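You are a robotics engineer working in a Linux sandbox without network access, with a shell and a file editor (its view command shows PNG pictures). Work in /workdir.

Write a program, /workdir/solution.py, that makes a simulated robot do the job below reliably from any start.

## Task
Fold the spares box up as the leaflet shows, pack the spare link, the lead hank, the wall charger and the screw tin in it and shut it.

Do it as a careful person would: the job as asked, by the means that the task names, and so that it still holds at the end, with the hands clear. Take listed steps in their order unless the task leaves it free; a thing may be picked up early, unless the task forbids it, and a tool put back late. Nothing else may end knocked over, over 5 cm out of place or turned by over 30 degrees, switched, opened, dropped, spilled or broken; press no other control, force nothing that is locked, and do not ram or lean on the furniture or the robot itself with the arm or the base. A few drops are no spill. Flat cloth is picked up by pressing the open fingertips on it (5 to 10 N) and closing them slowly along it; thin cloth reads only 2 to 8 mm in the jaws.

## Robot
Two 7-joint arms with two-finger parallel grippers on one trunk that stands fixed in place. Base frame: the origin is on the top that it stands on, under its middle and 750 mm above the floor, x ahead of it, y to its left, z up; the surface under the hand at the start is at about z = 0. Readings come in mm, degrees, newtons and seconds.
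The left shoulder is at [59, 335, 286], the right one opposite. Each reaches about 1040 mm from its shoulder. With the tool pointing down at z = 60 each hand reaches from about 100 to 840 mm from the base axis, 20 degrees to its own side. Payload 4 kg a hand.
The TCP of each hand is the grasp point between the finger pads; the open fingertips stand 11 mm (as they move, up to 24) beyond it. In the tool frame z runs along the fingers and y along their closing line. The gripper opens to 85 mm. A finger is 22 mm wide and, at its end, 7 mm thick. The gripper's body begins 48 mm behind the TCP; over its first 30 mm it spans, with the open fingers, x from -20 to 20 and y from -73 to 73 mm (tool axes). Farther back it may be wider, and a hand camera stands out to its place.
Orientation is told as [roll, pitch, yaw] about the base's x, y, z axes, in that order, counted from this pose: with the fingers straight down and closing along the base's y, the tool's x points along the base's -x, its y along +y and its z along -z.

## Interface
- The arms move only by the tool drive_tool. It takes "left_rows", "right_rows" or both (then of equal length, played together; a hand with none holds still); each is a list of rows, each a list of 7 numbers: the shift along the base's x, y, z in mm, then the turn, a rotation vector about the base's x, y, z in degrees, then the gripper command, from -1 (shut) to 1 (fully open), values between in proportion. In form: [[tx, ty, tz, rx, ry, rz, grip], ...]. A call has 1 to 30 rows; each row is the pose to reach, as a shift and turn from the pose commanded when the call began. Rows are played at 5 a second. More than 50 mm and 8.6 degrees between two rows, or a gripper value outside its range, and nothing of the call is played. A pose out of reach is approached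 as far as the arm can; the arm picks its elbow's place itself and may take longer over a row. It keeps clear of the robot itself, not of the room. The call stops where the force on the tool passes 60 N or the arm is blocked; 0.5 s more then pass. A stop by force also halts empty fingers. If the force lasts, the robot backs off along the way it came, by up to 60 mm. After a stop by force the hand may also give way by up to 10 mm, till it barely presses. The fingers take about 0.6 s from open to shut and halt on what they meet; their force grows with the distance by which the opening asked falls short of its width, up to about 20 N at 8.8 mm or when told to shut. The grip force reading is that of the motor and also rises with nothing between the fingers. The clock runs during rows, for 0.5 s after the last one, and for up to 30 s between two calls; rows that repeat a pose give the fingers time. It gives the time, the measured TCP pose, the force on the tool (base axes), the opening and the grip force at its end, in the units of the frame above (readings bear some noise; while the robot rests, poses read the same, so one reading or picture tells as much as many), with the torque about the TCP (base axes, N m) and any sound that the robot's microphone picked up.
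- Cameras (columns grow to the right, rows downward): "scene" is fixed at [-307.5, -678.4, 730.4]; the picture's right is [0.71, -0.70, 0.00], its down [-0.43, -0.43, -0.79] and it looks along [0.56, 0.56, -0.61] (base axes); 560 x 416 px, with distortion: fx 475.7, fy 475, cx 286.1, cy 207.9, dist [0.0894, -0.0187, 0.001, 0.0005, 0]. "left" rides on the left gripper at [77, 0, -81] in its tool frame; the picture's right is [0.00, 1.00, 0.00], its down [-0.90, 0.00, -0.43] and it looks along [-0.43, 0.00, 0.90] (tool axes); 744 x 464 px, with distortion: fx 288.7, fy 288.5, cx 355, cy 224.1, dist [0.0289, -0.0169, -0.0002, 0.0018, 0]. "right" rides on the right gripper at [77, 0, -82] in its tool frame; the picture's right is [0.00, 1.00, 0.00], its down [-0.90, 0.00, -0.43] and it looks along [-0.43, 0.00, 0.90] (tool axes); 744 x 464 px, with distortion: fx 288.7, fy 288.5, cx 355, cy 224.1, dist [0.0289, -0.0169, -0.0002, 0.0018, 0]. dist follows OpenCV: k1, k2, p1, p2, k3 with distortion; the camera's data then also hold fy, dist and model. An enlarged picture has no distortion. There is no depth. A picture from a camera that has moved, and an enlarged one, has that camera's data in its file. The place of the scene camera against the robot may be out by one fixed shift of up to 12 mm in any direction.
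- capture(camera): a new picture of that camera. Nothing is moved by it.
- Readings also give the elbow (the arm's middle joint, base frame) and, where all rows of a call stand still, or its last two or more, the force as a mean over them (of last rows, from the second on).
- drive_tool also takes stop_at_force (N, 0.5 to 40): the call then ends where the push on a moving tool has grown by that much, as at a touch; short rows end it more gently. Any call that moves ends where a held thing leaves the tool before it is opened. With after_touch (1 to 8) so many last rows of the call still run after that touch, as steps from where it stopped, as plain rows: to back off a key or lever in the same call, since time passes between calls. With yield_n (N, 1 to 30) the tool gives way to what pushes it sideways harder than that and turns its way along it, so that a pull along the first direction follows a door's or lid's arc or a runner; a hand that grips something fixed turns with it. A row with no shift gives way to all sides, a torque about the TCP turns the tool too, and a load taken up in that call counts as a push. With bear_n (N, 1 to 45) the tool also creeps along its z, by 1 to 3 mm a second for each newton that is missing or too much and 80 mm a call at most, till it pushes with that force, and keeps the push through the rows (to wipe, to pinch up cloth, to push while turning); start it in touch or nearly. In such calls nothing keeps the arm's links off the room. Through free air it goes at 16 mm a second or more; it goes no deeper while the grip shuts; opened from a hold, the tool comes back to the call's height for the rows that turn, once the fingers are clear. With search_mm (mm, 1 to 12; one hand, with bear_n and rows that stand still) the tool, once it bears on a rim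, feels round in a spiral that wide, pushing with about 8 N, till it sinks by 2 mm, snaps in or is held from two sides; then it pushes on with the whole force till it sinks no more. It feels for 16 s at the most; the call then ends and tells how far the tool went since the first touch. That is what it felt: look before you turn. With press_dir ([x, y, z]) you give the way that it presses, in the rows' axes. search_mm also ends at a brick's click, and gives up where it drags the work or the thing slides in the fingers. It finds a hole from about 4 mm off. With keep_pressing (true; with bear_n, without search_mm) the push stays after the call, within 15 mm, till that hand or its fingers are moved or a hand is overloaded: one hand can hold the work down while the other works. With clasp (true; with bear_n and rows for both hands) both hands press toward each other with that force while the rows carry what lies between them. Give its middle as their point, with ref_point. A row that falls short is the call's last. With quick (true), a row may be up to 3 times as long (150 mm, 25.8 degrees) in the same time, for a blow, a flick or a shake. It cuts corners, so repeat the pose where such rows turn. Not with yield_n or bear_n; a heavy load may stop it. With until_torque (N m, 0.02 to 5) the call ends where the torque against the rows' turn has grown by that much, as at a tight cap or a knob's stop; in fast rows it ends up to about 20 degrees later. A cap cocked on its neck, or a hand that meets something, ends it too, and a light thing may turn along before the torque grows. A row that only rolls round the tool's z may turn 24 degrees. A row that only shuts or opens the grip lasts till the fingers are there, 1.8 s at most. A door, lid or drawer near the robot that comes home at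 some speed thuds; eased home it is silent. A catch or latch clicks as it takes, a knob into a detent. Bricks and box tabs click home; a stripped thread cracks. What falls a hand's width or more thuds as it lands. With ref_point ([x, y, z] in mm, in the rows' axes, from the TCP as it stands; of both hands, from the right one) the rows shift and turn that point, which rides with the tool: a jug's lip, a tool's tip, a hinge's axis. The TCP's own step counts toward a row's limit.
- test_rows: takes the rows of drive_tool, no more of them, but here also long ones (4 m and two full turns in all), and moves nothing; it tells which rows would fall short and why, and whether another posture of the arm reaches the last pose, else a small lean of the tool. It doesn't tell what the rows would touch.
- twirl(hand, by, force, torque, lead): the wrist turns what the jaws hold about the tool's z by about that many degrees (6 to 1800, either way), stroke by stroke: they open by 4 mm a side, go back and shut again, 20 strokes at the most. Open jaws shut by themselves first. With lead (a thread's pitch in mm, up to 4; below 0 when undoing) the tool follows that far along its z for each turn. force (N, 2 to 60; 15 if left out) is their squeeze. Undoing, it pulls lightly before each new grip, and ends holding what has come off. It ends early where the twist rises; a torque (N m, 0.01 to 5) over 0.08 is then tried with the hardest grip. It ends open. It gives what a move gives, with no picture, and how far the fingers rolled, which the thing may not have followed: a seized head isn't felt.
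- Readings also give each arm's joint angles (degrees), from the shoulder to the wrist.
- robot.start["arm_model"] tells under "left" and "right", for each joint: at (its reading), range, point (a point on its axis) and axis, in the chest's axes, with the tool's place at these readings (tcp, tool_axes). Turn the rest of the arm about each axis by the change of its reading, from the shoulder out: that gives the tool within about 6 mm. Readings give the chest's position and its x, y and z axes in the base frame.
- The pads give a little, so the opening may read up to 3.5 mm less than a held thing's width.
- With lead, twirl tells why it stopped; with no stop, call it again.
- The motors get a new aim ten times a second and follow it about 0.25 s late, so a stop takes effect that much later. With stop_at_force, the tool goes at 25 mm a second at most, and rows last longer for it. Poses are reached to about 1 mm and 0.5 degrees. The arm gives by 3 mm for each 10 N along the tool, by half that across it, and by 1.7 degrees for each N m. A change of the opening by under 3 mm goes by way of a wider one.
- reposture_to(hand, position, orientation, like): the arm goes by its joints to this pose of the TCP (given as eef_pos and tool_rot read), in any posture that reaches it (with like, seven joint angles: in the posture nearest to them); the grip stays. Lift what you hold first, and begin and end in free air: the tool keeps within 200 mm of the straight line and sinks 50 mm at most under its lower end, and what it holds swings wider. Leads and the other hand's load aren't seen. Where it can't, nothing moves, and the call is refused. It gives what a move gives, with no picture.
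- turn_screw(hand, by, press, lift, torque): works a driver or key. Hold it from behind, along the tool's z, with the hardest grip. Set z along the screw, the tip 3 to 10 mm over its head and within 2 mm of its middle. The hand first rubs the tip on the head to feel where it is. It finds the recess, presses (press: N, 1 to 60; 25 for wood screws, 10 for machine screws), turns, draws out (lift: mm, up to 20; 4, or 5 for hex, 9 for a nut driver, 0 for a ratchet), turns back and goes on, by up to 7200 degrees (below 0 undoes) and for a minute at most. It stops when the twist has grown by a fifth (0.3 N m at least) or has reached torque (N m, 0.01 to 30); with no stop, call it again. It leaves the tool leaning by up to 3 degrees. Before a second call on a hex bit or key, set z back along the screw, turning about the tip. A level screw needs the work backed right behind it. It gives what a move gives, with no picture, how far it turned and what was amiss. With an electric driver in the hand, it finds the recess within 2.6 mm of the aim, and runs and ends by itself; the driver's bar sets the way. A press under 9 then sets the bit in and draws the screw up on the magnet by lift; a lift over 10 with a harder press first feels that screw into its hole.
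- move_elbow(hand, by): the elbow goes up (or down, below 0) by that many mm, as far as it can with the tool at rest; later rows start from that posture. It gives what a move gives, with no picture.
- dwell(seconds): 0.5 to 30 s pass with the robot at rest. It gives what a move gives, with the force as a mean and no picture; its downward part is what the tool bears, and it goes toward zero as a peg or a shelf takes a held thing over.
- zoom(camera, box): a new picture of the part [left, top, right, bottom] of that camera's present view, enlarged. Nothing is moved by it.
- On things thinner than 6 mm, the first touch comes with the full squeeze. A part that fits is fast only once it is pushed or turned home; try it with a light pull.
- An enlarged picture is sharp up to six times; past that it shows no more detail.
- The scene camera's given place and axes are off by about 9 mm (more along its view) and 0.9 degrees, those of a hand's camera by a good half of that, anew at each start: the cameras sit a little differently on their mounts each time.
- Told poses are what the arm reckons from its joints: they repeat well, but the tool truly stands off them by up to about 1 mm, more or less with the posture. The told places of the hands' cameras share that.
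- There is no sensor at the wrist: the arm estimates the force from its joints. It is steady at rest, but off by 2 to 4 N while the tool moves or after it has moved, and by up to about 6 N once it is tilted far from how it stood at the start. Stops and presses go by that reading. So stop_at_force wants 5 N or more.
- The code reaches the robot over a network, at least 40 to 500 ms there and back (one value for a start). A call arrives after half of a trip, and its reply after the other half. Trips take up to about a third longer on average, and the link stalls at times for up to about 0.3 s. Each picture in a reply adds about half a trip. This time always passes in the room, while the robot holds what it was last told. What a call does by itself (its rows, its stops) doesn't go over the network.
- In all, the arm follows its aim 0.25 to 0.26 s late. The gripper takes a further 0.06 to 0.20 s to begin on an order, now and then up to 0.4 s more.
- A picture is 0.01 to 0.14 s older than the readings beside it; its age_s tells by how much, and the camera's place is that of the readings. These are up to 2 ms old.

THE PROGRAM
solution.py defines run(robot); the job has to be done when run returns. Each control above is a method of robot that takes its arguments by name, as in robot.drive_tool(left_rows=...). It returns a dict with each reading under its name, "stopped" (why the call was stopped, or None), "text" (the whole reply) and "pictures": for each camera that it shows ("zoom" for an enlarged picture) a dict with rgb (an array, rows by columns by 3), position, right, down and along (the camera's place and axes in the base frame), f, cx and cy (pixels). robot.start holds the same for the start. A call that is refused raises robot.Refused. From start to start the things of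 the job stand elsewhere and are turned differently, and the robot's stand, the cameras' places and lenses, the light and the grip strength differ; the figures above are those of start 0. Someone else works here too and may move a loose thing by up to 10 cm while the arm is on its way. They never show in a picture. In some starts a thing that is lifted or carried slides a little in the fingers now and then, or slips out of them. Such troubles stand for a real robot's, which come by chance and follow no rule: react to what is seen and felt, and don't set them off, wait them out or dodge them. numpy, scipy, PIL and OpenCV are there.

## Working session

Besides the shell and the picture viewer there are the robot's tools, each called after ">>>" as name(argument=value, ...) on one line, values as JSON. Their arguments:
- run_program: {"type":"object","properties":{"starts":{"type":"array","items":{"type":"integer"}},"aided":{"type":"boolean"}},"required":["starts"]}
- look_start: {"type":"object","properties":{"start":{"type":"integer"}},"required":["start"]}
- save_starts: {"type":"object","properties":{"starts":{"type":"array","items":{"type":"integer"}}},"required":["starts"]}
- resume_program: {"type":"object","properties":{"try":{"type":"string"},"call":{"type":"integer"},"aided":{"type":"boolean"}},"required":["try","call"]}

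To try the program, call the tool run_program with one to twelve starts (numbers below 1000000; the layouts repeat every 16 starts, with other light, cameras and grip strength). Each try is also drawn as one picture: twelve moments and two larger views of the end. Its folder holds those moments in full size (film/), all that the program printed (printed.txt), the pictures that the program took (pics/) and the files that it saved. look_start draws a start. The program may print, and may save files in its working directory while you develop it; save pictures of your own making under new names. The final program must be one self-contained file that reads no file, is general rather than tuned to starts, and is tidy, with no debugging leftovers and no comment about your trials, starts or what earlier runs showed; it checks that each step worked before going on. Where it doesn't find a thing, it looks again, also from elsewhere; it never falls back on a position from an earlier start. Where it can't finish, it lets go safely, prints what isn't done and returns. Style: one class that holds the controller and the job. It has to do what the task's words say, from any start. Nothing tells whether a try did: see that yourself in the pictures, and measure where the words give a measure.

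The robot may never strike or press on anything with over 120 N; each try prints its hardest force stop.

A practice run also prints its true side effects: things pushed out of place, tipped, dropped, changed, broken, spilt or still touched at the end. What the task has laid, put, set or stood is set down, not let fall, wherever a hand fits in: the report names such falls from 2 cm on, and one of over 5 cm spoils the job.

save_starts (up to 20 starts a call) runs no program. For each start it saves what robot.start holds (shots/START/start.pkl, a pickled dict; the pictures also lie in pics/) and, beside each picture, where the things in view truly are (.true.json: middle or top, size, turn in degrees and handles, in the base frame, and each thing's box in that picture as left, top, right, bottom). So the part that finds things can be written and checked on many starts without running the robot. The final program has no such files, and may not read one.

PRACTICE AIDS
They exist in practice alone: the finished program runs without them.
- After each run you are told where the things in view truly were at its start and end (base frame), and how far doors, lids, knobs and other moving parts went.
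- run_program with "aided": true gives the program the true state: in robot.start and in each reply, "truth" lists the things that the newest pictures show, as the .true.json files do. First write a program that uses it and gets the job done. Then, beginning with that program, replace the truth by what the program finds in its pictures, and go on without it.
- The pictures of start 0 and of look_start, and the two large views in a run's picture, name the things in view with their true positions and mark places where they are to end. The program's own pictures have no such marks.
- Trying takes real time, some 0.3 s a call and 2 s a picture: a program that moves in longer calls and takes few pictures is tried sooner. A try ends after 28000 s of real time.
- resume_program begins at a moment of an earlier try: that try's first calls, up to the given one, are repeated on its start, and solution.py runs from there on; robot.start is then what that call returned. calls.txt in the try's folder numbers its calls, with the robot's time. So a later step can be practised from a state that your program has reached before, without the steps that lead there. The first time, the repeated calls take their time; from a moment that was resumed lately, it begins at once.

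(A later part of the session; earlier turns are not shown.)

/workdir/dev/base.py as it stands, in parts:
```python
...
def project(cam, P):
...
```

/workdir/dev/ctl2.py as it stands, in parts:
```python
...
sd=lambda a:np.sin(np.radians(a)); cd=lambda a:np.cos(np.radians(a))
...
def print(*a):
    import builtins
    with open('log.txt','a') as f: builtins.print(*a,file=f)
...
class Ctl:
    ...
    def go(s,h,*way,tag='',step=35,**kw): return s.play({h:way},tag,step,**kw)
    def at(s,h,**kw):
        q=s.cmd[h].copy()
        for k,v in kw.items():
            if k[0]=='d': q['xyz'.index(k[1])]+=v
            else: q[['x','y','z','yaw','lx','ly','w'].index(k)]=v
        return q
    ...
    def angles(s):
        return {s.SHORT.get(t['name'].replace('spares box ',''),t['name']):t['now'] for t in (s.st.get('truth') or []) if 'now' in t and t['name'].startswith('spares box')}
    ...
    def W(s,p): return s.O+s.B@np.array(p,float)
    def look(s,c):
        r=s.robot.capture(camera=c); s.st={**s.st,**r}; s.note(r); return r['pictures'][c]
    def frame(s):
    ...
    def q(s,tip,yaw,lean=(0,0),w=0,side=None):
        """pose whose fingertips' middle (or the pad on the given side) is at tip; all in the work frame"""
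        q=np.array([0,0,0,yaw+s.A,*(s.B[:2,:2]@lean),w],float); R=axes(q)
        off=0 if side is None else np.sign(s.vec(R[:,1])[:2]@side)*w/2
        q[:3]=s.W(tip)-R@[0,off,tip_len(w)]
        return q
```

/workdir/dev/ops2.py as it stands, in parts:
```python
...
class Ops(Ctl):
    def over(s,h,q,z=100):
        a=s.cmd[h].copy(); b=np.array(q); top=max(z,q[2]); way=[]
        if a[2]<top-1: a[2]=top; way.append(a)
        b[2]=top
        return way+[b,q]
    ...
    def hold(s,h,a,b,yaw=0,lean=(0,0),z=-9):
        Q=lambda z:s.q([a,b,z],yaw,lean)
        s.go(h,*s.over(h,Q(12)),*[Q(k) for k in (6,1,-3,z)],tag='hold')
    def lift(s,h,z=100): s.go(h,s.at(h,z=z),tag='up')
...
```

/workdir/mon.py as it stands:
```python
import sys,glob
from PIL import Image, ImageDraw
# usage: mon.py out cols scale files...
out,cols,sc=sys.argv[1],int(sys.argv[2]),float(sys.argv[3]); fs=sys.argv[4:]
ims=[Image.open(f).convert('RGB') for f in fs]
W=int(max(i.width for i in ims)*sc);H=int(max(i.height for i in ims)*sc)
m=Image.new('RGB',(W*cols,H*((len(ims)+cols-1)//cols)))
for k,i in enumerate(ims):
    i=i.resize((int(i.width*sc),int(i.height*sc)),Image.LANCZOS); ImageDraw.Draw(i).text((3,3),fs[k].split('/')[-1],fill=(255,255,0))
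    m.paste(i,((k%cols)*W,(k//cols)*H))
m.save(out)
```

```bash
cd /workdir; ls; cat mk.sh lg.sh; cat dev/base.py; cat dev/ctl2.py
```

```text
dev
lg.sh
mk.sh
mon.py
pics
runs
shots
solution.py
start0
#!/bin/bash
cd /workdir/dev; cat base.py ctl2.py ops2.py "$@" > ../solution.py
#!/bin/bash
d=$(ls -d /workdir/runs/* | tail -1); f=$(find $d -name log.txt | head -1); cat $f | cut -c1-${1:-220}; tail -3 $d/printed.txt
import numpy as np, cv2, pickle, json
from scipy.spatial.transform import Rotation as Rot
R0 = np.diag([-1.0, 1.0, -1.0])
def rot_of(rpy):
    return Rot.from_euler('xyz', rpy, degrees=True).as_matrix() @ R0
def rv(v): return Rot.from_rotvec(np.radians(v)).as_matrix()
def project(cam, P):
    d = np.asarray(P, float) - cam['position']
    z = d @ np.asarray(cam['along']); z = np.maximum(z, 1e-3)
    x = d @ np.asarray(cam['right']) / z; y = d @ np.asarray(cam['down']) / z
    if cam.get('dist') is not None:
        k1,k2,p1,p2,k3 = cam['dist']
        r2 = np.minimum(x*x+y*y, 2.5)
        s = 1+r2*(k1+r2*(k2+r2*k3))
        x, y = x*s+2*p1*x*y+p2*(r2+2*x*x), y*s+p1*(r2+2*y*y)+2*p2*x*y
    return np.stack([cam['f']*x+cam['cx'], cam.get('fy',cam['f'])*y+cam['cy']], -1)
def ortho(cam, origin, ex, ey, w, h, res):
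    u,v = np.meshgrid(np.arange(int(w/res))*res, np.arange(int(h/res))*res)
    P = np.asarray(origin,float)+u[...,None]*np.asarray(ex,float)+v[...,None]*np.asarray(ey,float)
    uv = project(cam,P).astype(np.float32)
    return cv2.remap(cam['rgb'],uv[...,0],uv[...,1],cv2.INTER_CUBIC)
def loadpic(p):
    from PIL import Image
    c = json.load(open(p[:-4]+'.json')); 
    for k in ('position','right','down','along'): c[k]=np.array(c[k])
    c['rgb']=np.array(Image.open(p).convert('RGB')); return c
np.set_printoptions(suppress=True,precision=1,linewidth=200)
HANDS=('left','right'); SG={'left':1,'right':-1}; OTHER={'left':'right','right':'left'}
sd=lambda a:np.sin(np.radians(a)); cd=lambda a:np.cos(np.radians(a))
def unit(v): v=np.asarray(v,float); return v/np.linalg.norm(v)
def tip_len(w): return 11+np.sqrt(57.5**2-(min(w,85)/2-5.6)**2)-44.1
def logrot(R): return np.degrees(Rot.from_matrix(R).as_rotvec())
def print(*a):
    import builtins
    with open('log.txt','a') as f: builtins.print(*a,file=f)
# pose: x y z yaw lean_x lean_y opening ; lean = direction in which the wrist leans, degrees
def axes(q): return rv([-q[5],q[4],0])@rv([0,0,q[3]])@R0
def spheres(q):
    w=q[6]; f=w/85; t=tip_len(w)
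    S=[(0,0,-105,40),(0,0,-145,46),(0,0,-190,47),(0,0,-235,47),(0,0,-280,48),(0,0,-320,52),(-40,0,-85,22),(-40,0,-108,22),(80,0,-93,24),(52,0,-108,12)]
    for g in (1,-1):
        S+=[(0,g*(w/2+4),t-11,11),(0,g*(w/2+4),t-30,12),(0,g*15,-65,25),(55,g*25,-160,28)]
        a=np.array([20+42*f,-22-18*f]); b=np.array([52+10*f,-62-20*f])
        S+=[(0,g*p[0],p[1],15) for p in (a,(a+b)/2,b)]
    S=np.array(S,float)
    return np.column_stack([q[:3]+S[:,:3]@axes(q).T,S[:,3]])
def gap(A,B): return (np.linalg.norm(A[:,None,:3]-B[None,:,:3],axis=2)-A[:,None,3]-B[None,:,3]).min()
def reach(h,q): return np.linalg.norm(q[:3]-309.5*axes(q)[:,2]-[60,330*SG[h],286])
class Ctl:
    O=np.zeros(3); A=0.; d=1
    def __init__(s, robot):
        s.robot=robot; s.st=robot.start; s.cmd={h:np.array([0,0,0,0,0,0,85.]) for h in HANDS}; s.truth={}; s.quiet=False
        for h in HANDS: s.sync(h); s.cmd[h][6]=float(np.clip(s.st[h+'_gripper_width'],0,85))
        s.note(s.st)
    def resume(s,yaws):
        for h,y in zip(HANDS,yaws): s.cmd[h][3]=y; s.sync(h)
    def note(s,r):
        for t in r.get('truth') or []: s.truth[t['name'].replace('spares box ','')]=t
    def pos(s,h): return np.array(s.st[h+'_eef_pos'])
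    def force(s,h): return np.array(s.st[h+'_wrist_force'])
    def sync(s,h):
        R=rot_of(s.st[h+'_tool_rot']); up=-R[:,2]
        lean=np.degrees(np.arccos(np.clip(up[2],-1,1)))*up[:2]/max(np.linalg.norm(up[:2]),1e-9)
        M=rv([lean[1],-lean[0],0])@R@R0.T; old=s.cmd[h]
        yaw=old[3]+(np.degrees(np.arctan2(M[1,0],M[0,0]))-old[3]+180)%360-180
        s.cmd[h]=np.array([*s.pos(h),yaw,*lean,old[6]])
    def rows(s,h,poses):
        q0=s.cmd[h]; Rr=axes(q0)
        return [[float(x) for x in [*(q[:3]-q0[:3]),*logrot(axes(q)@Rr.T),np.clip(q[6]/42.5-1,-1,1)]] for q in poses]
    def path(s,h,way,step=35,turn=7.5):
        out=[]; q0=s.cmd[h]
        for q in way:
            q=np.array(q,float); D=q-q0
            n=int(max(np.linalg.norm(D[:3])/step,np.linalg.norm(D[3:6])/turn)-1e-6)+1
            for k in range(1,n+1): out.append(np.append(q0[:6]+D[:6]*k/n,q[6]))
            q0=q
        return out
    def play(s,ways,tag='',step=35,**kw):
        paths={h:s.path(h,w,step) for h,w in ways.items()}
        n=max(len(p) for p in paths.values())
        paths={h:p+[p[-1]]*(n-len(p)) for h,p in paths.items()}
        allp={h:paths.get(h,[s.cmd[h]]*n) for h in HANDS}
        g=min(gap(spheres(a),spheres(b)) for a,b in zip(allp['left'],allp['right']))
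        rr=min(reach(h,q) for h,p in paths.items() for q in p)
        if g<8 or rr<256: print('   !! gap %.0f reach %.0f'%(g,rr))
        if g<-5 or rr<244: raise RuntimeError('unsafe %s gap %.0f reach %.0f'%(tag,g,rr))
        for i in range(0,n,20):
            r=s.robot.drive_tool(**{h+'_rows':s.rows(h,p[i:i+20]) for h,p in paths.items()},**kw); s.st=r
            for h,p in paths.items(): s.cmd[h]=p[i:i+20][-1]
            if i+20>=n or r['stopped'] or 'short by' in r['text']: s.log(tag,paths)
            if 'short by' in r['text']:
                for h in paths: s.sync(h)
                raise RuntimeError('short')
            if r['stopped']:
                for h in paths: s.sync(h)
                if 'stop_at_force' not in kw: raise RuntimeError(r['stopped'])
                return r['stopped']
    def go(s,h,*way,tag='',step=35,**kw): return s.play({h:way},tag,step,**kw)
    def at(s,h,**kw):
        q=s.cmd[h].copy()
        for k,v in kw.items():
            if k[0]=='d': q['xyz'.index(k[1])]+=v
            else: q[['x','y','z','yaw','lx','ly','w'].index(k)]=v
        return q
    SHORT={'left side':'SL','right side':'SR','left front ear':'eLF','right front ear':'eRF','left back ear':'eLB','right back ear':'eRB','front wall':'h1','wall top':'h2','inner wall':'h3','back wall':'BW','lid':'lid','lid flap':'flap','left lid wing':'WL','right lid wing':'WR'}
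    def angles(s):
        return {s.SHORT.get(t['name'].replace('spares box ',''),t['name']):t['now'] for t in (s.st.get('truth') or []) if 'now' in t and t['name'].startswith('spares box')}
    last={}
    def log(s,tag,hands=HANDS):
        r=s.st; s.note(r); a=s.angles()
        ch=' '.join('%s=%.0f'%(k,v) for k,v in a.items() if abs(v-s.last.get(k,0))>1.4 and not s.last.__setitem__(k,v))
        b=s.truth.get('spares box')
        if b and not np.allclose(s.last.get('box',0),b['centre']+[b['yaw'],b['tilt']],atol=1.1):
            s.last['box']=b['centre']+[b['yaw'],b['tilt']]; ch+=' box'+str(s.last['box'])
        f=lambda v:'('+','.join('%.1f'%x for x in v)+')'; g=lambda v:'('+','.join('%.0f'%x for x in v)+')'
        print('%5.0f %s'%(r['time'],tag),*['| %s p%s e%s F%s w%.0f g%.0f el%s'%(h[0],g(s.loc(s.pos(h))),f(s.vec(s.pos(h)-s.cmd[h][:3])),g(s.vec(s.force(h))),r[h+'_gripper_width'],r[h+'_grip_force'],g(r[h+'_elbow'])) for h in hands],r['stopped'] or '',*[l for l in r['text'].split('\n') if any(k in l for k in('sound','short','heard','click'))],'>>',ch)
    @property
    def B(s): return rv([0,0,s.A])
    def loc(s,p): return (np.asarray(p)-s.O)@s.B
    def vec(s,v): return np.asarray(v)@s.B
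    def W(s,p): return s.O+s.B@np.array(p,float)
    def look(s,c):
        r=s.robot.capture(camera=c); s.st={**s.st,**r}; s.note(r); return r['pictures'][c]
    def frame(s):
        s.note(s.st)
        L={'spares box':(0,0),'back wall':(66.6,0),'front wall':(-66.6,0),'left side':(0,96.45),'right side':(0,-96.45)}
        for n,q,par in (('lid',(104.5,0),['back wall']),('lid flap',(227.5,0),['back wall','lid']),('left lid wing',(166.3,92),['back wall','lid']),('right lid wing',(166.3,-92),['back wall','lid'])):
            if all(k in s.truth and abs(s.truth[k]['now'])<4 for k in par): L[n]=q
        now={t['name'].replace('spares box ','') for t in s.st['truth']}
        ks=[k for k in L if k in now]
        A=np.array([L[k] for k in ks],float); P=np.array([s.truth[k].get('pivot',s.truth[k]['centre'])[:2] for k in ks])
        a=np.degrees(np.angle((((P-P.mean(0))@[1,1j])*np.conj((A-A.mean(0))@[1,1j])).sum()))
        s.O=np.append(P.mean(0)-rv([0,0,a])[:2,:2]@A.mean(0),0)
        s.d=1 if abs(a)<90 else -1; s.A=(a+90)%180-90
        print('frame',s.O,round(s.A,2),s.d,len(ks))
    def q(s,tip,yaw,lean=(0,0),w=0,side=None):
        """pose whose fingertips' middle (or the pad on the given side) is at tip; all in the work frame"""
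        q=np.array([0,0,0,yaw+s.A,*(s.B[:2,:2]@lean),w],float); R=axes(q)
        off=0 if side is None else np.sign(s.vec(R[:,1])[:2]@side)*w/2
        q[:3]=s.W(tip)-R@[0,off,tip_len(w)]
        return q
```

```bash
cd /workdir; cat dev/ops2.py; echo ------; cat dev/e9.py; echo ------; cat dev/e12.py
```

```text
HS,LS=96.45,38.3
class Ops(Ctl):
    def over(s,h,q,z=100):
        a=s.cmd[h].copy(); b=np.array(q); top=max(z,q[2]); way=[]
        if a[2]<top-1: a[2]=top; way.append(a)
        b[2]=top
        return way+[b,q]
    def park(s,h,x=290,y=190,z=200):
        s.go(h,*s.over(h,np.array([x,SG[h]*y,z,0,0,0,85.]),z)[:-1],tag='park')
    def hold(s,h,a,b,yaw=0,lean=(0,0),z=-9):
        Q=lambda z:s.q([a,b,z],yaw,lean)
        s.go(h,*s.over(h,Q(12)),*[Q(k) for k in (6,1,-3,z)],tag='hold')
    def lift(s,h,z=100): s.go(h,s.at(h,z=z),tag='up')
    def fold(s,h,P,n,L,yaw,top=160,w=60,lean=4.8,bite=13,r=None,w2=46,push=7):
        P=np.array(P,float); n=np.array(n,float); z0=-0.8
        Q=lambda x,z,w=w:s.q([*(P+n*x),z],yaw,n*lean,w,n)
        s.go(h,*s.over(h,Q(L-8,9)),Q(L+5,7),Q(L+5,3),Q(L+5,z0),Q(L+5,z0),tag='down')
        s.go(h,*[Q(L+k,z0) for k in np.linspace(2,-bite,6)],tag='press')
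        s.go(h,*[Q((L-bite)*cd(a),z0+(L-3)*sd(a)) for a in (4,10,17,24,31,38,45)],tag='lift')
        s.go(h,Q(L*.8,L*.45),Q(L+4,8),Q(L+5,3,w2),Q(L+5,2,w2),tag='rel')
        r=r or L-7
        s.go(h,*[Q(L*cd(a)-2,max(2,L*sd(a)-11),w2) for a in (20,30,40,50,60,70,80)],Q(1.5,r-2,w2),tag='stand')
        pt=lambda a,e=0:Q(r*cd(a)+1.5*sd(a),1.5+r*sd(a)-1.5*cd(a)-e,w2)
        s.go(h,*[pt(a) for a in np.linspace(100,top,6)],pt(top,push),pt(top,push),tag='over')
        s.go(h,*[pt(a) for a in np.linspace(top-15,90,5)],Q(12,r,w2),Q(14,r+22,w2),tag='off')
    def side(s,h,a,**kw):
        g=SG[h]; s.fold(h,(a,g*HS),(0,g),LS,0,**kw)
    def carry(s,h,a,b,O,A,yaw=0,w=36,n=None):
        g=np.sign(b)
        s.go(h,*s.over(h,s.q([a,b+4*g,12],yaw,w=w)),tag='straddle')
        s.go(h,s.q([a,b+2*g,12],yaw,w=18),s.q([a,b,12],yaw),s.q([a,b,12],yaw),tag='pinch')
        s.O=np.append(O,0); s.A=A
        s.go(h,s.q([a,b,12],yaw),step=15,tag='slide')
        s.go(h,s.q([a,b+2*g,12],yaw,w=18),s.q([a,b+4*g,12],yaw,w=w),s.q([a,b+4*g,14],yaw,w=w),s.q([a,b+4*g,60],yaw,w=w),tag='free')
    def ear(s,h,e,end=120,lean=(0,0),yaw=0):
        g=SG[h]; lean=np.array(lean,float)
        def Q(ph,r,z=24):
            return s.q([e*(63.2+r*cd(ph)),g*(102-r*sd(ph)),z],yaw,lean)
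        s.go(h,*s.over(h,Q(-48,44)),tag='ear down')
        s.go(h,*[Q(ph,35) for ph in (*range(-30,106,15),end)],tag='ear')
        s.go(h,*[Q(ph,35) for ph in (90,70,50,35)],tag='ear off')
    def start_view(s):
        s.go('right',s.at('right',dz=40))
        s.go('left',[260,0,330,0,22,0,85]); s.look('left'); s.go('left',[260,130,200,0,0,0,85])
        s.frame()
------
def run(robot):
    c=Ops(robot); c.start_view()
    c.hold('right',-5,-50)
    c.side('left',45)
    c.lift('right'); c.park('right',y=150,z=200)
    c.carry('left',30,HS,(222,29),0); c.frame()
    c.hold('left',5,55)
    c.side('right',45); c.frame()
    c.ear('right',1)
    c.lift('left'); c.hold('left',35,60)
    c.ear('right',-1,lean=(0,4))
    c.lift('right'); c.lift('left'); c.go('left',c.q([35,110,80],0))
    c.hold('right',35,-65,lean=(0,-4)); c.frame()
    c.ear('left',1)
    c.ear('left',-1,lean=(0,-12))
    c.lift('left'); c.lift('right'); c.frame()
    c.go('left',[230,140,200,0,0,0,60])
------
def snap(c,p,r=90):
    cam=c.look('scene'); u,v=project(cam,c.W(p))
    c.robot.zoom(camera='scene',box=[int(u-r*.7),int(v-r*.6),int(u+r*.7),int(v+r*.4)])
def run(robot):
    c=Ops(robot); c.frame(); print(c.angles())
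    c.hold('right',0,-30,yaw=-135,lean=(17,-7),z=-10)
    h='left'; n=np.array([-1.,0]); w=60; P=np.array([-66.6,32]); z0=-0.8
    Q=lambda x,z,w=w,l=4.6:c.q([*(P+n*x),z],90,n*l,w,n)
    c.go(h,[230,170,200,90,0,0,w],[130,90,110,90,0,0,w])
    X=79.7
    c.go(h,*c.over(h,Q(X-8,9)),Q(X+6,7),Q(X+6,3),Q(X+6,z0),Q(X+6,z0),tag='down')
    c.go(h,*[Q(X+k,z0) for k in np.linspace(3,-6,4)],tag='press')
    c.go(h,*[Q(*p) for p in ((73,3),(72,8),(70,14),(67,20),(63,25),(58,29),(52,33))],tag='curl')
    c.go(h,Q(62,27),Q(74,18),Q(84,10),Q(86,3),tag='rel'); c.frame()
    c.go(h,Q(76,3),Q(68,7),Q(60,13),Q(52,18),Q(46,22),Q(40,26),tag='stand')
    for p in ((32,29),(24,27),(18,21),(15,15),(14,10)):
        c.go(h,Q(*p),step=5,tag='low%d,%d'%p)
    c.go(h,Q(18,21),Q(28,28),Q(42,26),Q(56,20),Q(56,5),Q(54,z0),Q(54,z0),tag='rel'); c.frame()
    L=41; bite=11
    c.go(h,*[Q(L+k,z0) for k in np.linspace(6,-bite,7)],tag='press')
    for seg in ((4,10,17),(24,31),(38,45)):
        c.go(h,*[Q((L-bite)*cd(a),z0+(L-3)*sd(a)) for a in seg],tag='lift')
    for p in ((15,29),(8,31),(1,32),(-5,33)):
        c.go(h,Q(*p),step=5,tag='push%d,%d'%p)
    c.go(h,Q(-5,33,60,15),tag='lean'); snap(c,[-66,25,30])
    c.go(h,*[Q(-5,33,k,15) for k in (55,50,45,40,35,35)],tag='close')
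    for p in ((-4,31,35,9),(-2,28,35,3),(0,24,32,0),(1,20,27,0),(1.5,17,21,0),(1.5,15,15,0)):
        c.go(h,Q(*p),Q(*p),tag='tuck%d,%d,%d,%d'%p)
    G=lambda w,z=15:c.q([*(P+n*-3.3),z],90,(0,0),w)
    c.go(h,G(8),G(0),G(0),G(0),tag='pinch')
    snap(c,[-66,25,30])
    c.go(h,G(16),G(16),tag='open'); c.go(h,G(30),G(30),tag='open')
    c.go(h,c.at(h,z=120),tag='up')
    c.lift('right'); c.frame(); snap(c,[-66,25,30])
```

```bash
cd /workdir; ls runs | tail -8; ls runs/031*; cat $(find runs/031* -name log.txt) | cut -c1-230; ls pics dev
```

```text
025_start9
026_start9
027_start9
028_start9
029_start9
030_start9
031_start9
032_start9
calls.txt
film
film.png
log.txt
pics
printed.txt
solution.py
frame [221.3  26.4   0. ] -0.59 1 8
{'eLB': 72.0, 'SL': 65.8, 'WL': 0.0, 'eLF': 73.9, 'BW': 0.0, 'lid': -0.0, 'eRB': 72.9, 'SR': 62.3, 'h1': 0.1, 'flap': -0.0}
  106 hold | r p(8,-32,26) e(0.7,0.6,13.6) F(-3,-5,37) w0 g30 el(305,-192,599)  >> SR=62 eRB=73 eRF=77 eLB=72 SL=66 eLF=74 box[221.0, 26.0, 1.0, -91.0, 0]
  110  | l p(-92,63,109) e(0.1,0.4,-0.6) F(1,1,1) w60 g0 el(151,250,689)  >> 
  113 down | l p(-124,32,21) e(0.3,0.3,0.3) F(1,0,4) w60 g1 el(98,106,640)  >> 
  114 press | l p(-118,33,20) e(-6.5,1.3,-0.3) F(-16,1,3) w62 g8 el(110,107,639)  >> 
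  116 curl | l p(-96,35,56) e(-6.1,2.7,1.4) F(-14,4,10) w62 g9 el(153,160,659)  >> h3=42 h2=19 box[224.0, 27.0, 1.0, -91.0, 0]
  118 rel | l p(-124,33,24) e(-0.1,1.0,-0.6) F(1,-1,1) w60 g0 el(102,110,642)  >> h3=18 h2=6
frame [224.2  27.4   0. ] -1.22 1 5
  120 stand | l p(-81,33,47) e(-2.7,1.0,-0.5) F(-11,-0,2) w62 g5 el(158,153,655)  >> h3=47 h1=16 h2=22
  121 low32,29 | l p(-75,33,51) e(-4.7,1.2,0.3) F(-13,-0,6) w62 g7 el(167,161,656)  >> h1=21 h2=32
   !! gap 8 reach 288
  122 low24,27 | l p(-65,33,48) e(-2.9,1.3,-0.0) F(-10,-0,4) w62 g5 el(172,160,654)  >> h3=41 h1=18 h2=73
   !! gap 8 reach 289
  123 low18,21 | l p(-59,34,43) e(-2.3,1.6,0.3) F(-6,-0,4) w61 g4 el(175,155,651)  >> h3=37 eLF=89 h1=12 h2=104 eRF=89
  124 low15,15 | l p(-55,33,37) e(-1.8,1.4,0.7) F(-5,1,5) w61 g3 el(176,148,647)  >> eLF=93 h1=6 h2=119 eRF=93
  126 low14,10 | l p(-54,33,32) e(-1.7,1.2,0.7) F(-5,1,6) w61 g4 el(175,141,644)  >> eLF=90 h1=1 h2=130 eRF=90
  128 rel | l p(-92,33,21) e(-0.0,1.4,0.3) F(-1,-1,4) w60 g1 el(131,113,639)  >> h3=32 h2=101 h1=4 eLF=75 SR=41 eRF=76 SL=41
frame [224.4  27.4   0. ] -1.42 1 5
  130 press | l p(-75,33,20) e(-6.4,1.2,-0.4) F(-16,1,3) w62 g8 el(153,119,637)  >> 
  131 lift | l p(-72,33,30) e(-5.2,1.4,-1.9) F(-15,1,-2) w62 g7 el(160,133,644)  >> h1=18 eLF=86 SR=39 eRF=86 SL=39
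  132 lift | l p(-68,34,38) e(-4.4,1.7,-1.8) F(-13,1,-0) w62 g6 el(166,145,649)  >> h3=23 h1=32 h2=74 eLF=76 SR=49 eRF=78 SL=50
   !! gap 8 reach 287
  133 lift | l p(-62,34,46) e(-3.0,1.7,-1.2) F(-9,2,0) w61 g4 el(172,157,653)  >> h2=62 h1=48 eLF=80 eRF=80
   !! gap 8 reach 290
  134 push15,29 | l p(-57,34,50) e(-3.3,1.7,-0.8) F(-10,3,3) w62 g5 el(178,164,654)  >> h2=59 h1=58 eLF=88 eRF=88
  136 push8,31 | l p(-49,33,52) e(-2.5,1.1,-0.6) F(-8,2,3) w61 g4 el(183,169,655)  >> h3=21 h2=56 h1=72 eLF=100 SR=51 eRF=100 SL=52
  137 push1,32 | l p(-41,33,53) e(-2.1,1.2,-0.3) F(-7,2,2) w61 g4 el(187,172,655)  >> h2=53 h1=84 eLF=110 SR=53 eRF=111 SL=54
  138 push-5,33 | l p(-36,33,53) e(-2.4,0.9,-1.0) F(-7,1,-0) w61 g3 el(194,175,654)  >> h2=49 h1=93 eLF=122 SR=55 eRF=122 SL=56
  139 lean | l p(-38,33,58) e(-0.6,1.0,-0.9) F(-4,2,-2) w61 g2 el(117,147,660)  >> h2=47 h1=95 eLF=124 eRF=124
  142 close | l p(-50,33,60) e(1.1,1.2,-0.1) F(1,3,0) w47 g34 el(109,147,662)  >> h3=40 h2=36 h1=89 eLF=115 eRF=115
  143 tuck-4,31,35,9 | l p(-48,33,58) e(0.9,0.8,1.7) F(1,3,8) w45 g36 el(158,163,660)  >> h3=47 h2=32
   !! gap 8 reach 297
  144 tuck-2,28,35,3 | l p(-49,33,56) e(-0.3,0.8,4.3) F(-2,3,16) w44 g30 el(202,181,653)  >> h2=34 h1=86
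  146 tuck0,24,32,0 | l p(-54,33,54) e(-2.9,0.9,6.7) F(-8,4,26) w42 g32 el(226,189,646)  >> h2=40 h1=78 eLF=106 SR=58 eRF=106 SL=59
  147 tuck1,20,27,0 | l p(-57,31,48) e(-2.6,-0.6,3.8) F(-6,2,16) w32 g14 el(220,178,644)  >> h2=28 h3=23 h1=86 eLF=95 eRF=95
   !! gap 8 reach 297
  149 tuck1,17,21,0 | l p(-59,32,42) e(-1.1,-0.3,0.6) F(-3,0,4) w22 g3 el(219,171,641)  >> h2=18 h3=15 eLF=90 eRF=90
  150 tuck1,15,15,0 | l p(-62,31,39) e(-1.5,-0.6,0.0) F(-2,0,1) w14 g1 el(215,166,641) stopped in row 2 (left hand): the held thing left the tool; the commanded pose is now the measured one >> h2=22 h1=69 h3=18 eLF=77 eRF=78 box[2
dev:
base.py
ctl.py
ctl2.py
e1.py
e10.py
e11.py
e12.py
e2.py
e3.py
e4.py
e5.py
e6.py
e7.py
e8.py
e9.py
ops.py
ops2.py
true_local.json
true_pose.json

pics:
```

View /workdir/start0/pics/000_scene.png

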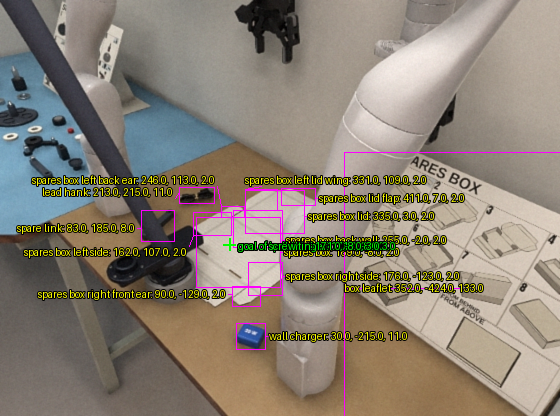

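```bash
cd /workdir; cat > dev/e13.py <<'EOF'
def snap(c,p,r=90):
    cam=c.look('scene'); u,v=project(cam,c.W(p))
    c.robot.zoom(camera='scene',box=[int(u-r*.7),int(v-r*.6),int(u+r*.7),int(v+r*.4)])
def run(robot):
    c=Ops(robot); c.frame(); print(c.angles())
    c.hold('right',0,-30,yaw=-135,lean=(17,-7),z=-10)
    h='left'; n=np.array([-1.,0]); w=60; P=np.array([-66.6,32]); z0=-0.8
    Q=lambda x,z,w=w,l=4.6:c.q([*(P+n*x),z],90,n*l,w,n)
    c.go(h,[230,170,200,90,0,0,w],[130,90,110,90,0,0,w])
    X=79.7
    c.go(h,*c.over(h,Q(X-8,9)),Q(X+6,7),Q(X+6,3),Q(X+6,z0),Q(X+6,z0),tag='down')
    c.go(h,*[Q(X+k,z0) for k in np.linspace(3,-6,4)],tag='press')
    c.go(h,*[Q(*p) for p in ((73,3),(72,8),(70,14),(67,20),(63,25),(58,29),(52,33))],tag='curl')
    c.go(h,Q(62,27),Q(74,18),Q(84,10),Q(86,3),tag='rel'); c.frame()
    c.go(h,Q(76,3),Q(68,7),Q(60,13),Q(52,18),Q(46,22),Q(40,26),tag='stand')
    for p in ((32,29),(24,27),(18,21),(16,18)):
        c.go(h,Q(*p),step=5,tag='low%d,%d'%p)
    c.go(h,Q(18,21),Q(28,28),Q(42,26),Q(56,20),Q(56,5),Q(54,z0),Q(54,z0),tag='rel'); c.frame()
    L=41; bite=11
    c.go(h,*[Q(L+k,z0) for k in np.linspace(6,-bite,7)],tag='press')
    for seg in ((4,10,17),(24,31),(38,45)):
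        c.go(h,*[Q((L-bite)*cd(a),z0+(L-3)*sd(a)) for a in seg],tag='lift')
    for p in ((15,29,60,10),(8,31,60,16),(1,33,60,22),(-5,34,60,22),(-9,34,60,22)):
        c.go(h,Q(*p),step=5,tag='push%d,%d,%d,%d'%p)
    snap(c,[-66,25,30])
    for k in (52,44,38): c.go(h,Q(-9,34,k,22),Q(-9,34,k,22),tag='close')
    for p in ((-7,31,38,16),(-4,28,38,10),(-1,25,38,4),(1,21,38,0),(1.5,17,38,0),(1.5,13,38,0),(1.5,12,32,0),(1.5,12,26,0),(1.5,12,20,0),(1.5,12,15,0)):
        c.go(h,Q(*p),Q(*p),tag='tuck%d,%d,%d,%d'%p)
    G=lambda w,z=12:c.q([*(P+n*-3.3),z],90,(0,0),w)
    c.go(h,G(8),G(0),G(0),G(0),tag='pinch')
    snap(c,[-66,25,30])
    c.go(h,G(16),G(16),tag='open'); c.go(h,G(30),G(30),tag='open')
    c.go(h,c.at(h,z=120),tag='up')
    c.lift('right'); c.frame(); snap(c,[-66,25,30])
EOF
./mk.sh e13.py
```

```text
(no output)
```

>>> resume_program(try="032_start9", call=47, aided=true)

```text
start 9: the program crashed; ended at 162 s after 43 calls; force stops 0; side effects: spares is still touched; spares inner is still touched; picture: runs/033_start9/film.png
truly, at the start (base frame, mm): spares box middle [200.0, -16.0, 2.0], turned -96.0 degrees; spare link middle [132.0, 222.0, 8.0], turned 3.0 degrees; spares box inside top [201.0, -16.0, 3.0], turned -96.0 degrees; lead hank middle [270.0, 171.0, 11.0], turned -3.0 degrees; wall charger middle [55.0, -198.0, 11.0], turned -120.0 degrees; screw tin middle [130.0, -263.0, 9.0], turned -68.0 degrees; box leaflet middle [368.0, -372.0, 133.0], turned -87.0 degrees; spares box right lid wing middle [357.0, -139.0, 2.0], turned to 0.0 degrees (shut 90.0, open 0.0); spares box left lid wing middle [379.0, 72.0, 2.0], turned to 0.0 degrees (shut 90.0, open 0.0); spares box left back ear middle [296.0, 90.0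, 2.0], turned to 0.0 degrees (shut 90.0, open 0.0); spares box right back ear middle [272.0, -140.0, 2.0], turned to 0.0 degrees (shut 90.0, open 0.0); spares box lid flap middle [441.0, -41.0, 2.0], turned to 0.0 degrees (shut 90.0, open 0.0); spares box lid middle [365.0, -33.0, 2.0], turned to -0.0 degrees (shut 90.0, open 0.0); spares box back wall middle [285.0, -25.0, 2.0], turned to -0.0 degrees (shut 90.0, open 0.0); spares box left side middle [212.0, 99.0, 2.0], turned to 0.0 degrees (shut 90.0, open 0.0); spares box right side middle [188.0, -131.0, 2.0], turned to 0.0 degrees (shut 90.0, open 0.0)
truly, at the end (base frame, mm): spares box middle [227.0, 33.0, 2.0], turned -92.0 degrees; spare link middle [217.0, 210.0, 8.0], turned 2.0 degrees; spares box inside top [228.0, 33.0, 3.0], turned -92.0 degrees; lead hank middle [270.0, 171.0, 11.0], turned -3.0 degrees; wall charger middle [55.0, -198.0, 11.0], turned -120.0 degrees; screw tin middle [130.0, -263.0, 9.0], turned -68.0 degrees; spares box inner wall middle [152.0, 35.0, 52.0], turned to 32.2 degrees (shut 90.0, open 0.0); spares box wall top middle [138.0, 35.0, 36.0], turned to 47.3 degrees (shut 90.0, open 0.0); spares box front wall middle [149.0, 35.0, 17.0], turned to 53.7 degrees (shut 90.0, open 0.0); spares box left front ear middle [159.0, 116.0, 27.0], turned to 73.9 degrees (shut 90.0, open 0.0); spares box right side middle [224.0, -70.0, 20.0], turned to 71.4 degrees (shut 90.0, open 0.0); spares box right back ear middle [294.0, -52.0, 26.0], turned to 71.8 degrees (shut 90.0, open 0.0); spares box back wall middle [312.0, 30.0, 2.0], turned to 0.1 degrees (shut 90.0, open 0.0); spares box right front ear middle [155.0, -46.0, 27.0], turned to 74.1 degrees (shut 90.0, open 0.0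); spares box left side middle [229.0, 135.0, 20.0], turned to 71.1 degrees (shut 90.0, open 0.0); spares box left back ear middle [299.0, 114.0, 26.0], turned to 70.4 degrees (shut 90.0, open 0.0)
truly, parts that move: spares box right lid wing turns from 90 (shut) to 0 (open) degrees: 0 at the start, 0 to 0 on the way, 0 at the end; spares box left lid wing turns from 90 (shut) to 0 (open) degrees: 0 at the start, 0 to 0 on the way, 0 at the end; spares box left back ear turns from 90 (shut) to 0 (open) degrees: 0 at the start, -29.8 to 139.1 on the way, 70.4 at the end; spares box right back ear turns from 90 (shut) to 0 (open) degrees: 0 at the start, -31.6 to 141.2 on the way, 71.8 at the end; spares box lid flap turns from 90 (shut) to 0 (open) degrees: 0 at the start, 0 to 0 on the way, 0 at the end; spares box lid turns from 90 (shut) to 0 (open) degrees: -0 at the start, -0.2 to -0 on the way, -0.1 at the end; spares box back wall turns from 90 (shut) to 0 (open) degrees: -0 at the start, -0.1 to 0.4 on the way, 0.1 at the end; spares box left side turns from 90 (shut) to 0 (open) degrees: 0 at the start, 0 to 148.2 on the way, 71.1 at the end
Traceback (most recent call last):
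  File "solution.py", line 219, in run
    c.go(h,c.at(h,z=120),tag='up')
    ~~~~^^^^^^^^^^^^^^^^^^^^^^^^^^
  File "solution.py", line 98, in go
    def go(s,h,*way,tag='',step=35,**kw): return s.play({h:way},tag,step,**kw)
                                                 ~~~~~~^^^^^^^^^^^^^^^^^^^^^^^
  File "solution.py", line 96, in play
    if 'stop_at_force' not in kw: raise RuntimeError(r['stopped'])
                                  ^^^^^^^^^^^^^^^^^^^^^^^^^^^^^^^^
RuntimeError: stopped in row 3 (left hand): the held thing left the tool; the commanded pose is now the measured one
```

```bash
cd /workdir; ./lg.sh
```

```text
frame [221.7  30.6   0. ] -0.25 1 7
{'eRB': 71.8, 'SR': 72.9, 'BW': 0.1, 'h1': 0.1, 'eLB': 70.5, 'WR': 0.0, 'lid': -0.1, 'SL': 73.0, 'h2': -0.0, 'eLF': 70.2}
  102 hold | r p(7,-33,26) e(0.2,0.0,13.6) F(-4,-9,37) w0 g30 el(298,-184,600)  >> SR=73 eRB=72 eLB=70 SL=73 eLF=70 box[222.0, 31.0, 1.0, -90.0, 0]
  106  | l p(-92,59,110) e(-0.5,-0.5,-0.4) F(-0,2,0) w60 g0 el(142,248,690)  >> 
  109 down | l p(-125,32,21) e(-0.8,-0.4,0.2) F(-1,-1,2) w60 g1 el(88,106,641)  >> 
  110 press | l p(-118,33,20) e(-6.2,1.0,-0.2) F(-15,1,2) w62 g8 el(96,106,640)  >> 
  112 curl | l p(-96,34,56) e(-5.9,2.2,1.5) F(-13,5,10) w62 g9 el(140,160,662)  >> h3=40 h2=21 box[225.0, 32.0, 1.0, -91.0, 0]
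  114 rel | l p(-124,32,24) e(-0.2,-0.1,-0.0) F(0,-1,1) w60 g0 el(89,110,643)  >> h3=17 h2=7
frame [225.1  31.7   0. ] -1.13 1 6
  116 stand | l p(-81,32,47) e(-2.8,-0.4,-0.3) F(-8,-0,0) w61 g4 el(144,151,657)  >> h3=43 h1=18 h2=25
  117 low32,29 | l p(-76,32,50) e(-5.3,-0.2,-0.0) F(-13,1,5) w62 g7 el(154,159,658)  >> h2=33 h1=22
   !! gap 8 reach 284
  118 low24,27 | l p(-66,32,48) e(-3.6,-0.3,-0.3) F(-9,-0,4) w62 g5 el(160,158,657)  >> h3=37 h1=19 h2=76
   !! gap 8 reach 285
  119 low18,21 | l p(-59,32,42) e(-2.5,0.2,-0.0) F(-7,0,4) w61 g4 el(164,152,653)  >> h3=30 eLF=89 h1=12 h2=110 SR=75 SL=76
  120 low16,18 | l p(-57,32,40) e(-2.6,-0.2,0.3) F(-7,-1,5) w61 g4 el(164,149,651)  >> eLF=91 h1=9 h2=118
  122 rel | l p(-93,32,21) e(-0.9,-0.1,0.2) F(0,-0,5) w61 g1 el(120,111,640)  >> h2=59 h3=20 h1=6 eLF=70
frame [225.3  31.8   0. ] -1.06 1 6
  124 press | l p(-75,32,20) e(-6.5,0.0,-0.2) F(-14,1,3) w62 g8 el(144,117,639)  >> h2=80
  126 lift | l p(-73,32,30) e(-5.7,0.3,-1.6) F(-12,1,-2) w62 g6 el(150,131,646)  >> h1=19 h2=71
  127 lift | l p(-68,33,39) e(-4.3,0.7,-1.4) F(-10,1,-0) w62 g6 el(157,144,651)  >> h1=33 h2=66
   !! gap 8 reach 284
  128 lift | l p(-63,33,46) e(-3.3,0.5,-1.9) F(-8,1,-1) w61 g4 el(162,155,655)  >> h2=60 h1=47 eLF=72 SL=74
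  129 push15,29,60,10 | l p(-59,32,52) e(-3.5,0.5,-1.1) F(-9,1,2) w62 g5 el(125,150,660)  >> h1=57 eLF=76 SR=72 SL=71
  130 push8,31,60,16 | l p(-53,32,56) e(-2.5,-0.1,-1.5) F(-7,2,-0) w61 g3 el(82,139,660)  >> h2=58 h1=69 eLF=81
  131 push1,33,60,22 | l p(-49,32,61) e(-1.8,-0.1,-1.1) F(-6,1,-3) w61 g2 el(41,130,656)  >> h2=50 h1=82 eLF=95
  132 push-5,34,60,22 | l p(-44,32,61) e(-2.7,-0.3,-1.6) F(-8,2,-2) w61 g3 el(45,131,656)  >> h3=19 h2=47 h1=91 eLF=107
  133 push-9,34,60,22 | l p(-40,32,61) e(-3.3,-0.2,-1.8) F(-10,2,-2) w62 g4 el(47,130,656)  >> h2=44 h1=96 eLF=115
  135 close | l p(-43,32,61) e(-2.1,-0.2,-1.5) F(-6,3,-1) w53 g4 el(44,131,656)  >> h2=46 h1=98 eLF=123 eRF=125
  136 close | l p(-47,32,62) e(-1.9,0.0,-1.1) F(-4,1,0) w49 g16 el(39,132,656)  >> h3=21 h1=96 eLF=120 eRF=119
  138 close | l p(-51,32,62) e(-2.6,-0.1,-0.8) F(-5,3,2) w48 g34 el(41,132,657)  >> h3=31 h2=44 h1=90 eLF=109 eRF=108
  139 tuck-7,31,38,16 | l p(-50,32,60) e(-2.0,-0.0,1.7) F(-3,1,12) w46 g36 el(91,145,662)  >> h3=52 h2=32 eRF=107
  141 tuck-4,28,38,10 | l p(-49,32,58) e(-0.8,-0.2,4.4) F(-0,1,17) w44 g20 el(134,159,663)  >> h3=68 h2=21 eLF=106 eRF=104
  142 tuck-1,25,38,4 | l p(-49,32,54) e(-1.1,-0.3,4.4) F(-4,1,19) w43 g18 el(180,172,657)  >> h3=65 h2=26 h1=85 eLF=100 eRF=98
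  143 tuck1,21,38,0 | l p(-50,31,48) e(-0.9,-0.7,4.1) F(-3,2,16) w43 g15 el(209,178,649)  >> h3=60 h2=31 h1=84
   !! gap 7 reach 297
  144 tuck1,17,38,0 | l p(-50,31,44) e(-1.1,-0.9,3.8) F(-4,0,16) w43 g14 el(209,173,647)  >> h3=58 h2=34 eLF=98 eRF=96
   !! gap 6 reach 296
  145 tuck1,13,38,0 | l p(-51,31,40) e(-1.4,-1.1,3.8) F(-4,1,16) w43 g15 el(209,167,644)  >> h1=82
   !! gap 7 reach 295
  146 tuck1,12,32,0 | l p(-54,31,39) e(-1.9,-1.2,3.5) F(-5,0,14) w41 g33 el(210,167,644)  >> h3=69 h2=27 h1=78 eLF=90 eRF=88
  148 tuck1,12,26,0 | l p(-57,31,38) e(-2.1,-1.0,2.4) F(-5,0,12) w42 g34 el(207,164,644)  >> h3=74 h2=25 h1=73 eLF=83 eRF=83 SL=73
  149 tuck1,12,20,0 | l p(-61,31,39) e(-2.9,-0.9,2.4) F(-5,-1,12) w36 g24 el(206,164,644)  >> h2=23 h3=53 h1=77
  150 tuck1,12,15,0 | l p(-63,31,38) e(-2.1,-0.9,1.9) F(-4,-0,12) w35 g22 el(203,162,644)  >> h3=55 h1=75
  156 pinch | l p(-66,31,38) e(-2.2,-0.6,1.6) F(-6,-1,12) w35 g20 el(201,160,644)  >> h2=25 h1=71 box[227.0, 33.0, 1.0, -92.0, 0]
  159 open | l p(-66,31,38) e(-2.6,-0.6,1.9) F(-8,-1,12) w34 g22 el(199,160,644)  >> h2=22 h3=53
  161 open | l p(-65,31,38) e(-2.1,-0.6,1.9) F(-6,1,10) w35 g11 el(198,158,644)  >> h2=34 h3=44 eLF=82
  162 up | l p(-64,32,71) e(-0.4,-0.2,-49.1) F(-0,-1,1) w38 g3 el(192,198,663) stopped in row 3 (left hand): the held thing left the tool; the commanded pose is now the measured one >> h3=28 h2=41 h1=52 eLF=73 SL=71
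    if 'stop_at_force' not in kw: raise RuntimeError(r['stopped'])
                                  ^^^^^^^^^^^^^^^^^^^^^^^^^^^^^^^^
RuntimeError: stopped in row 3 (left hand): the held thing left the tool; the commanded pose is now the measured one
```

```bash
cd /workdir; ls runs/033*/pics | head -20; python3 mon.py /tmp/m.png 2 1.0 $(ls runs/033*/pics/*zoom*.png)
```

```text
091_scene.json
091_scene.png
092_zoom.json
092_zoom.png
109_scene.json
109_scene.png
110_zoom.json
110_zoom.png
```

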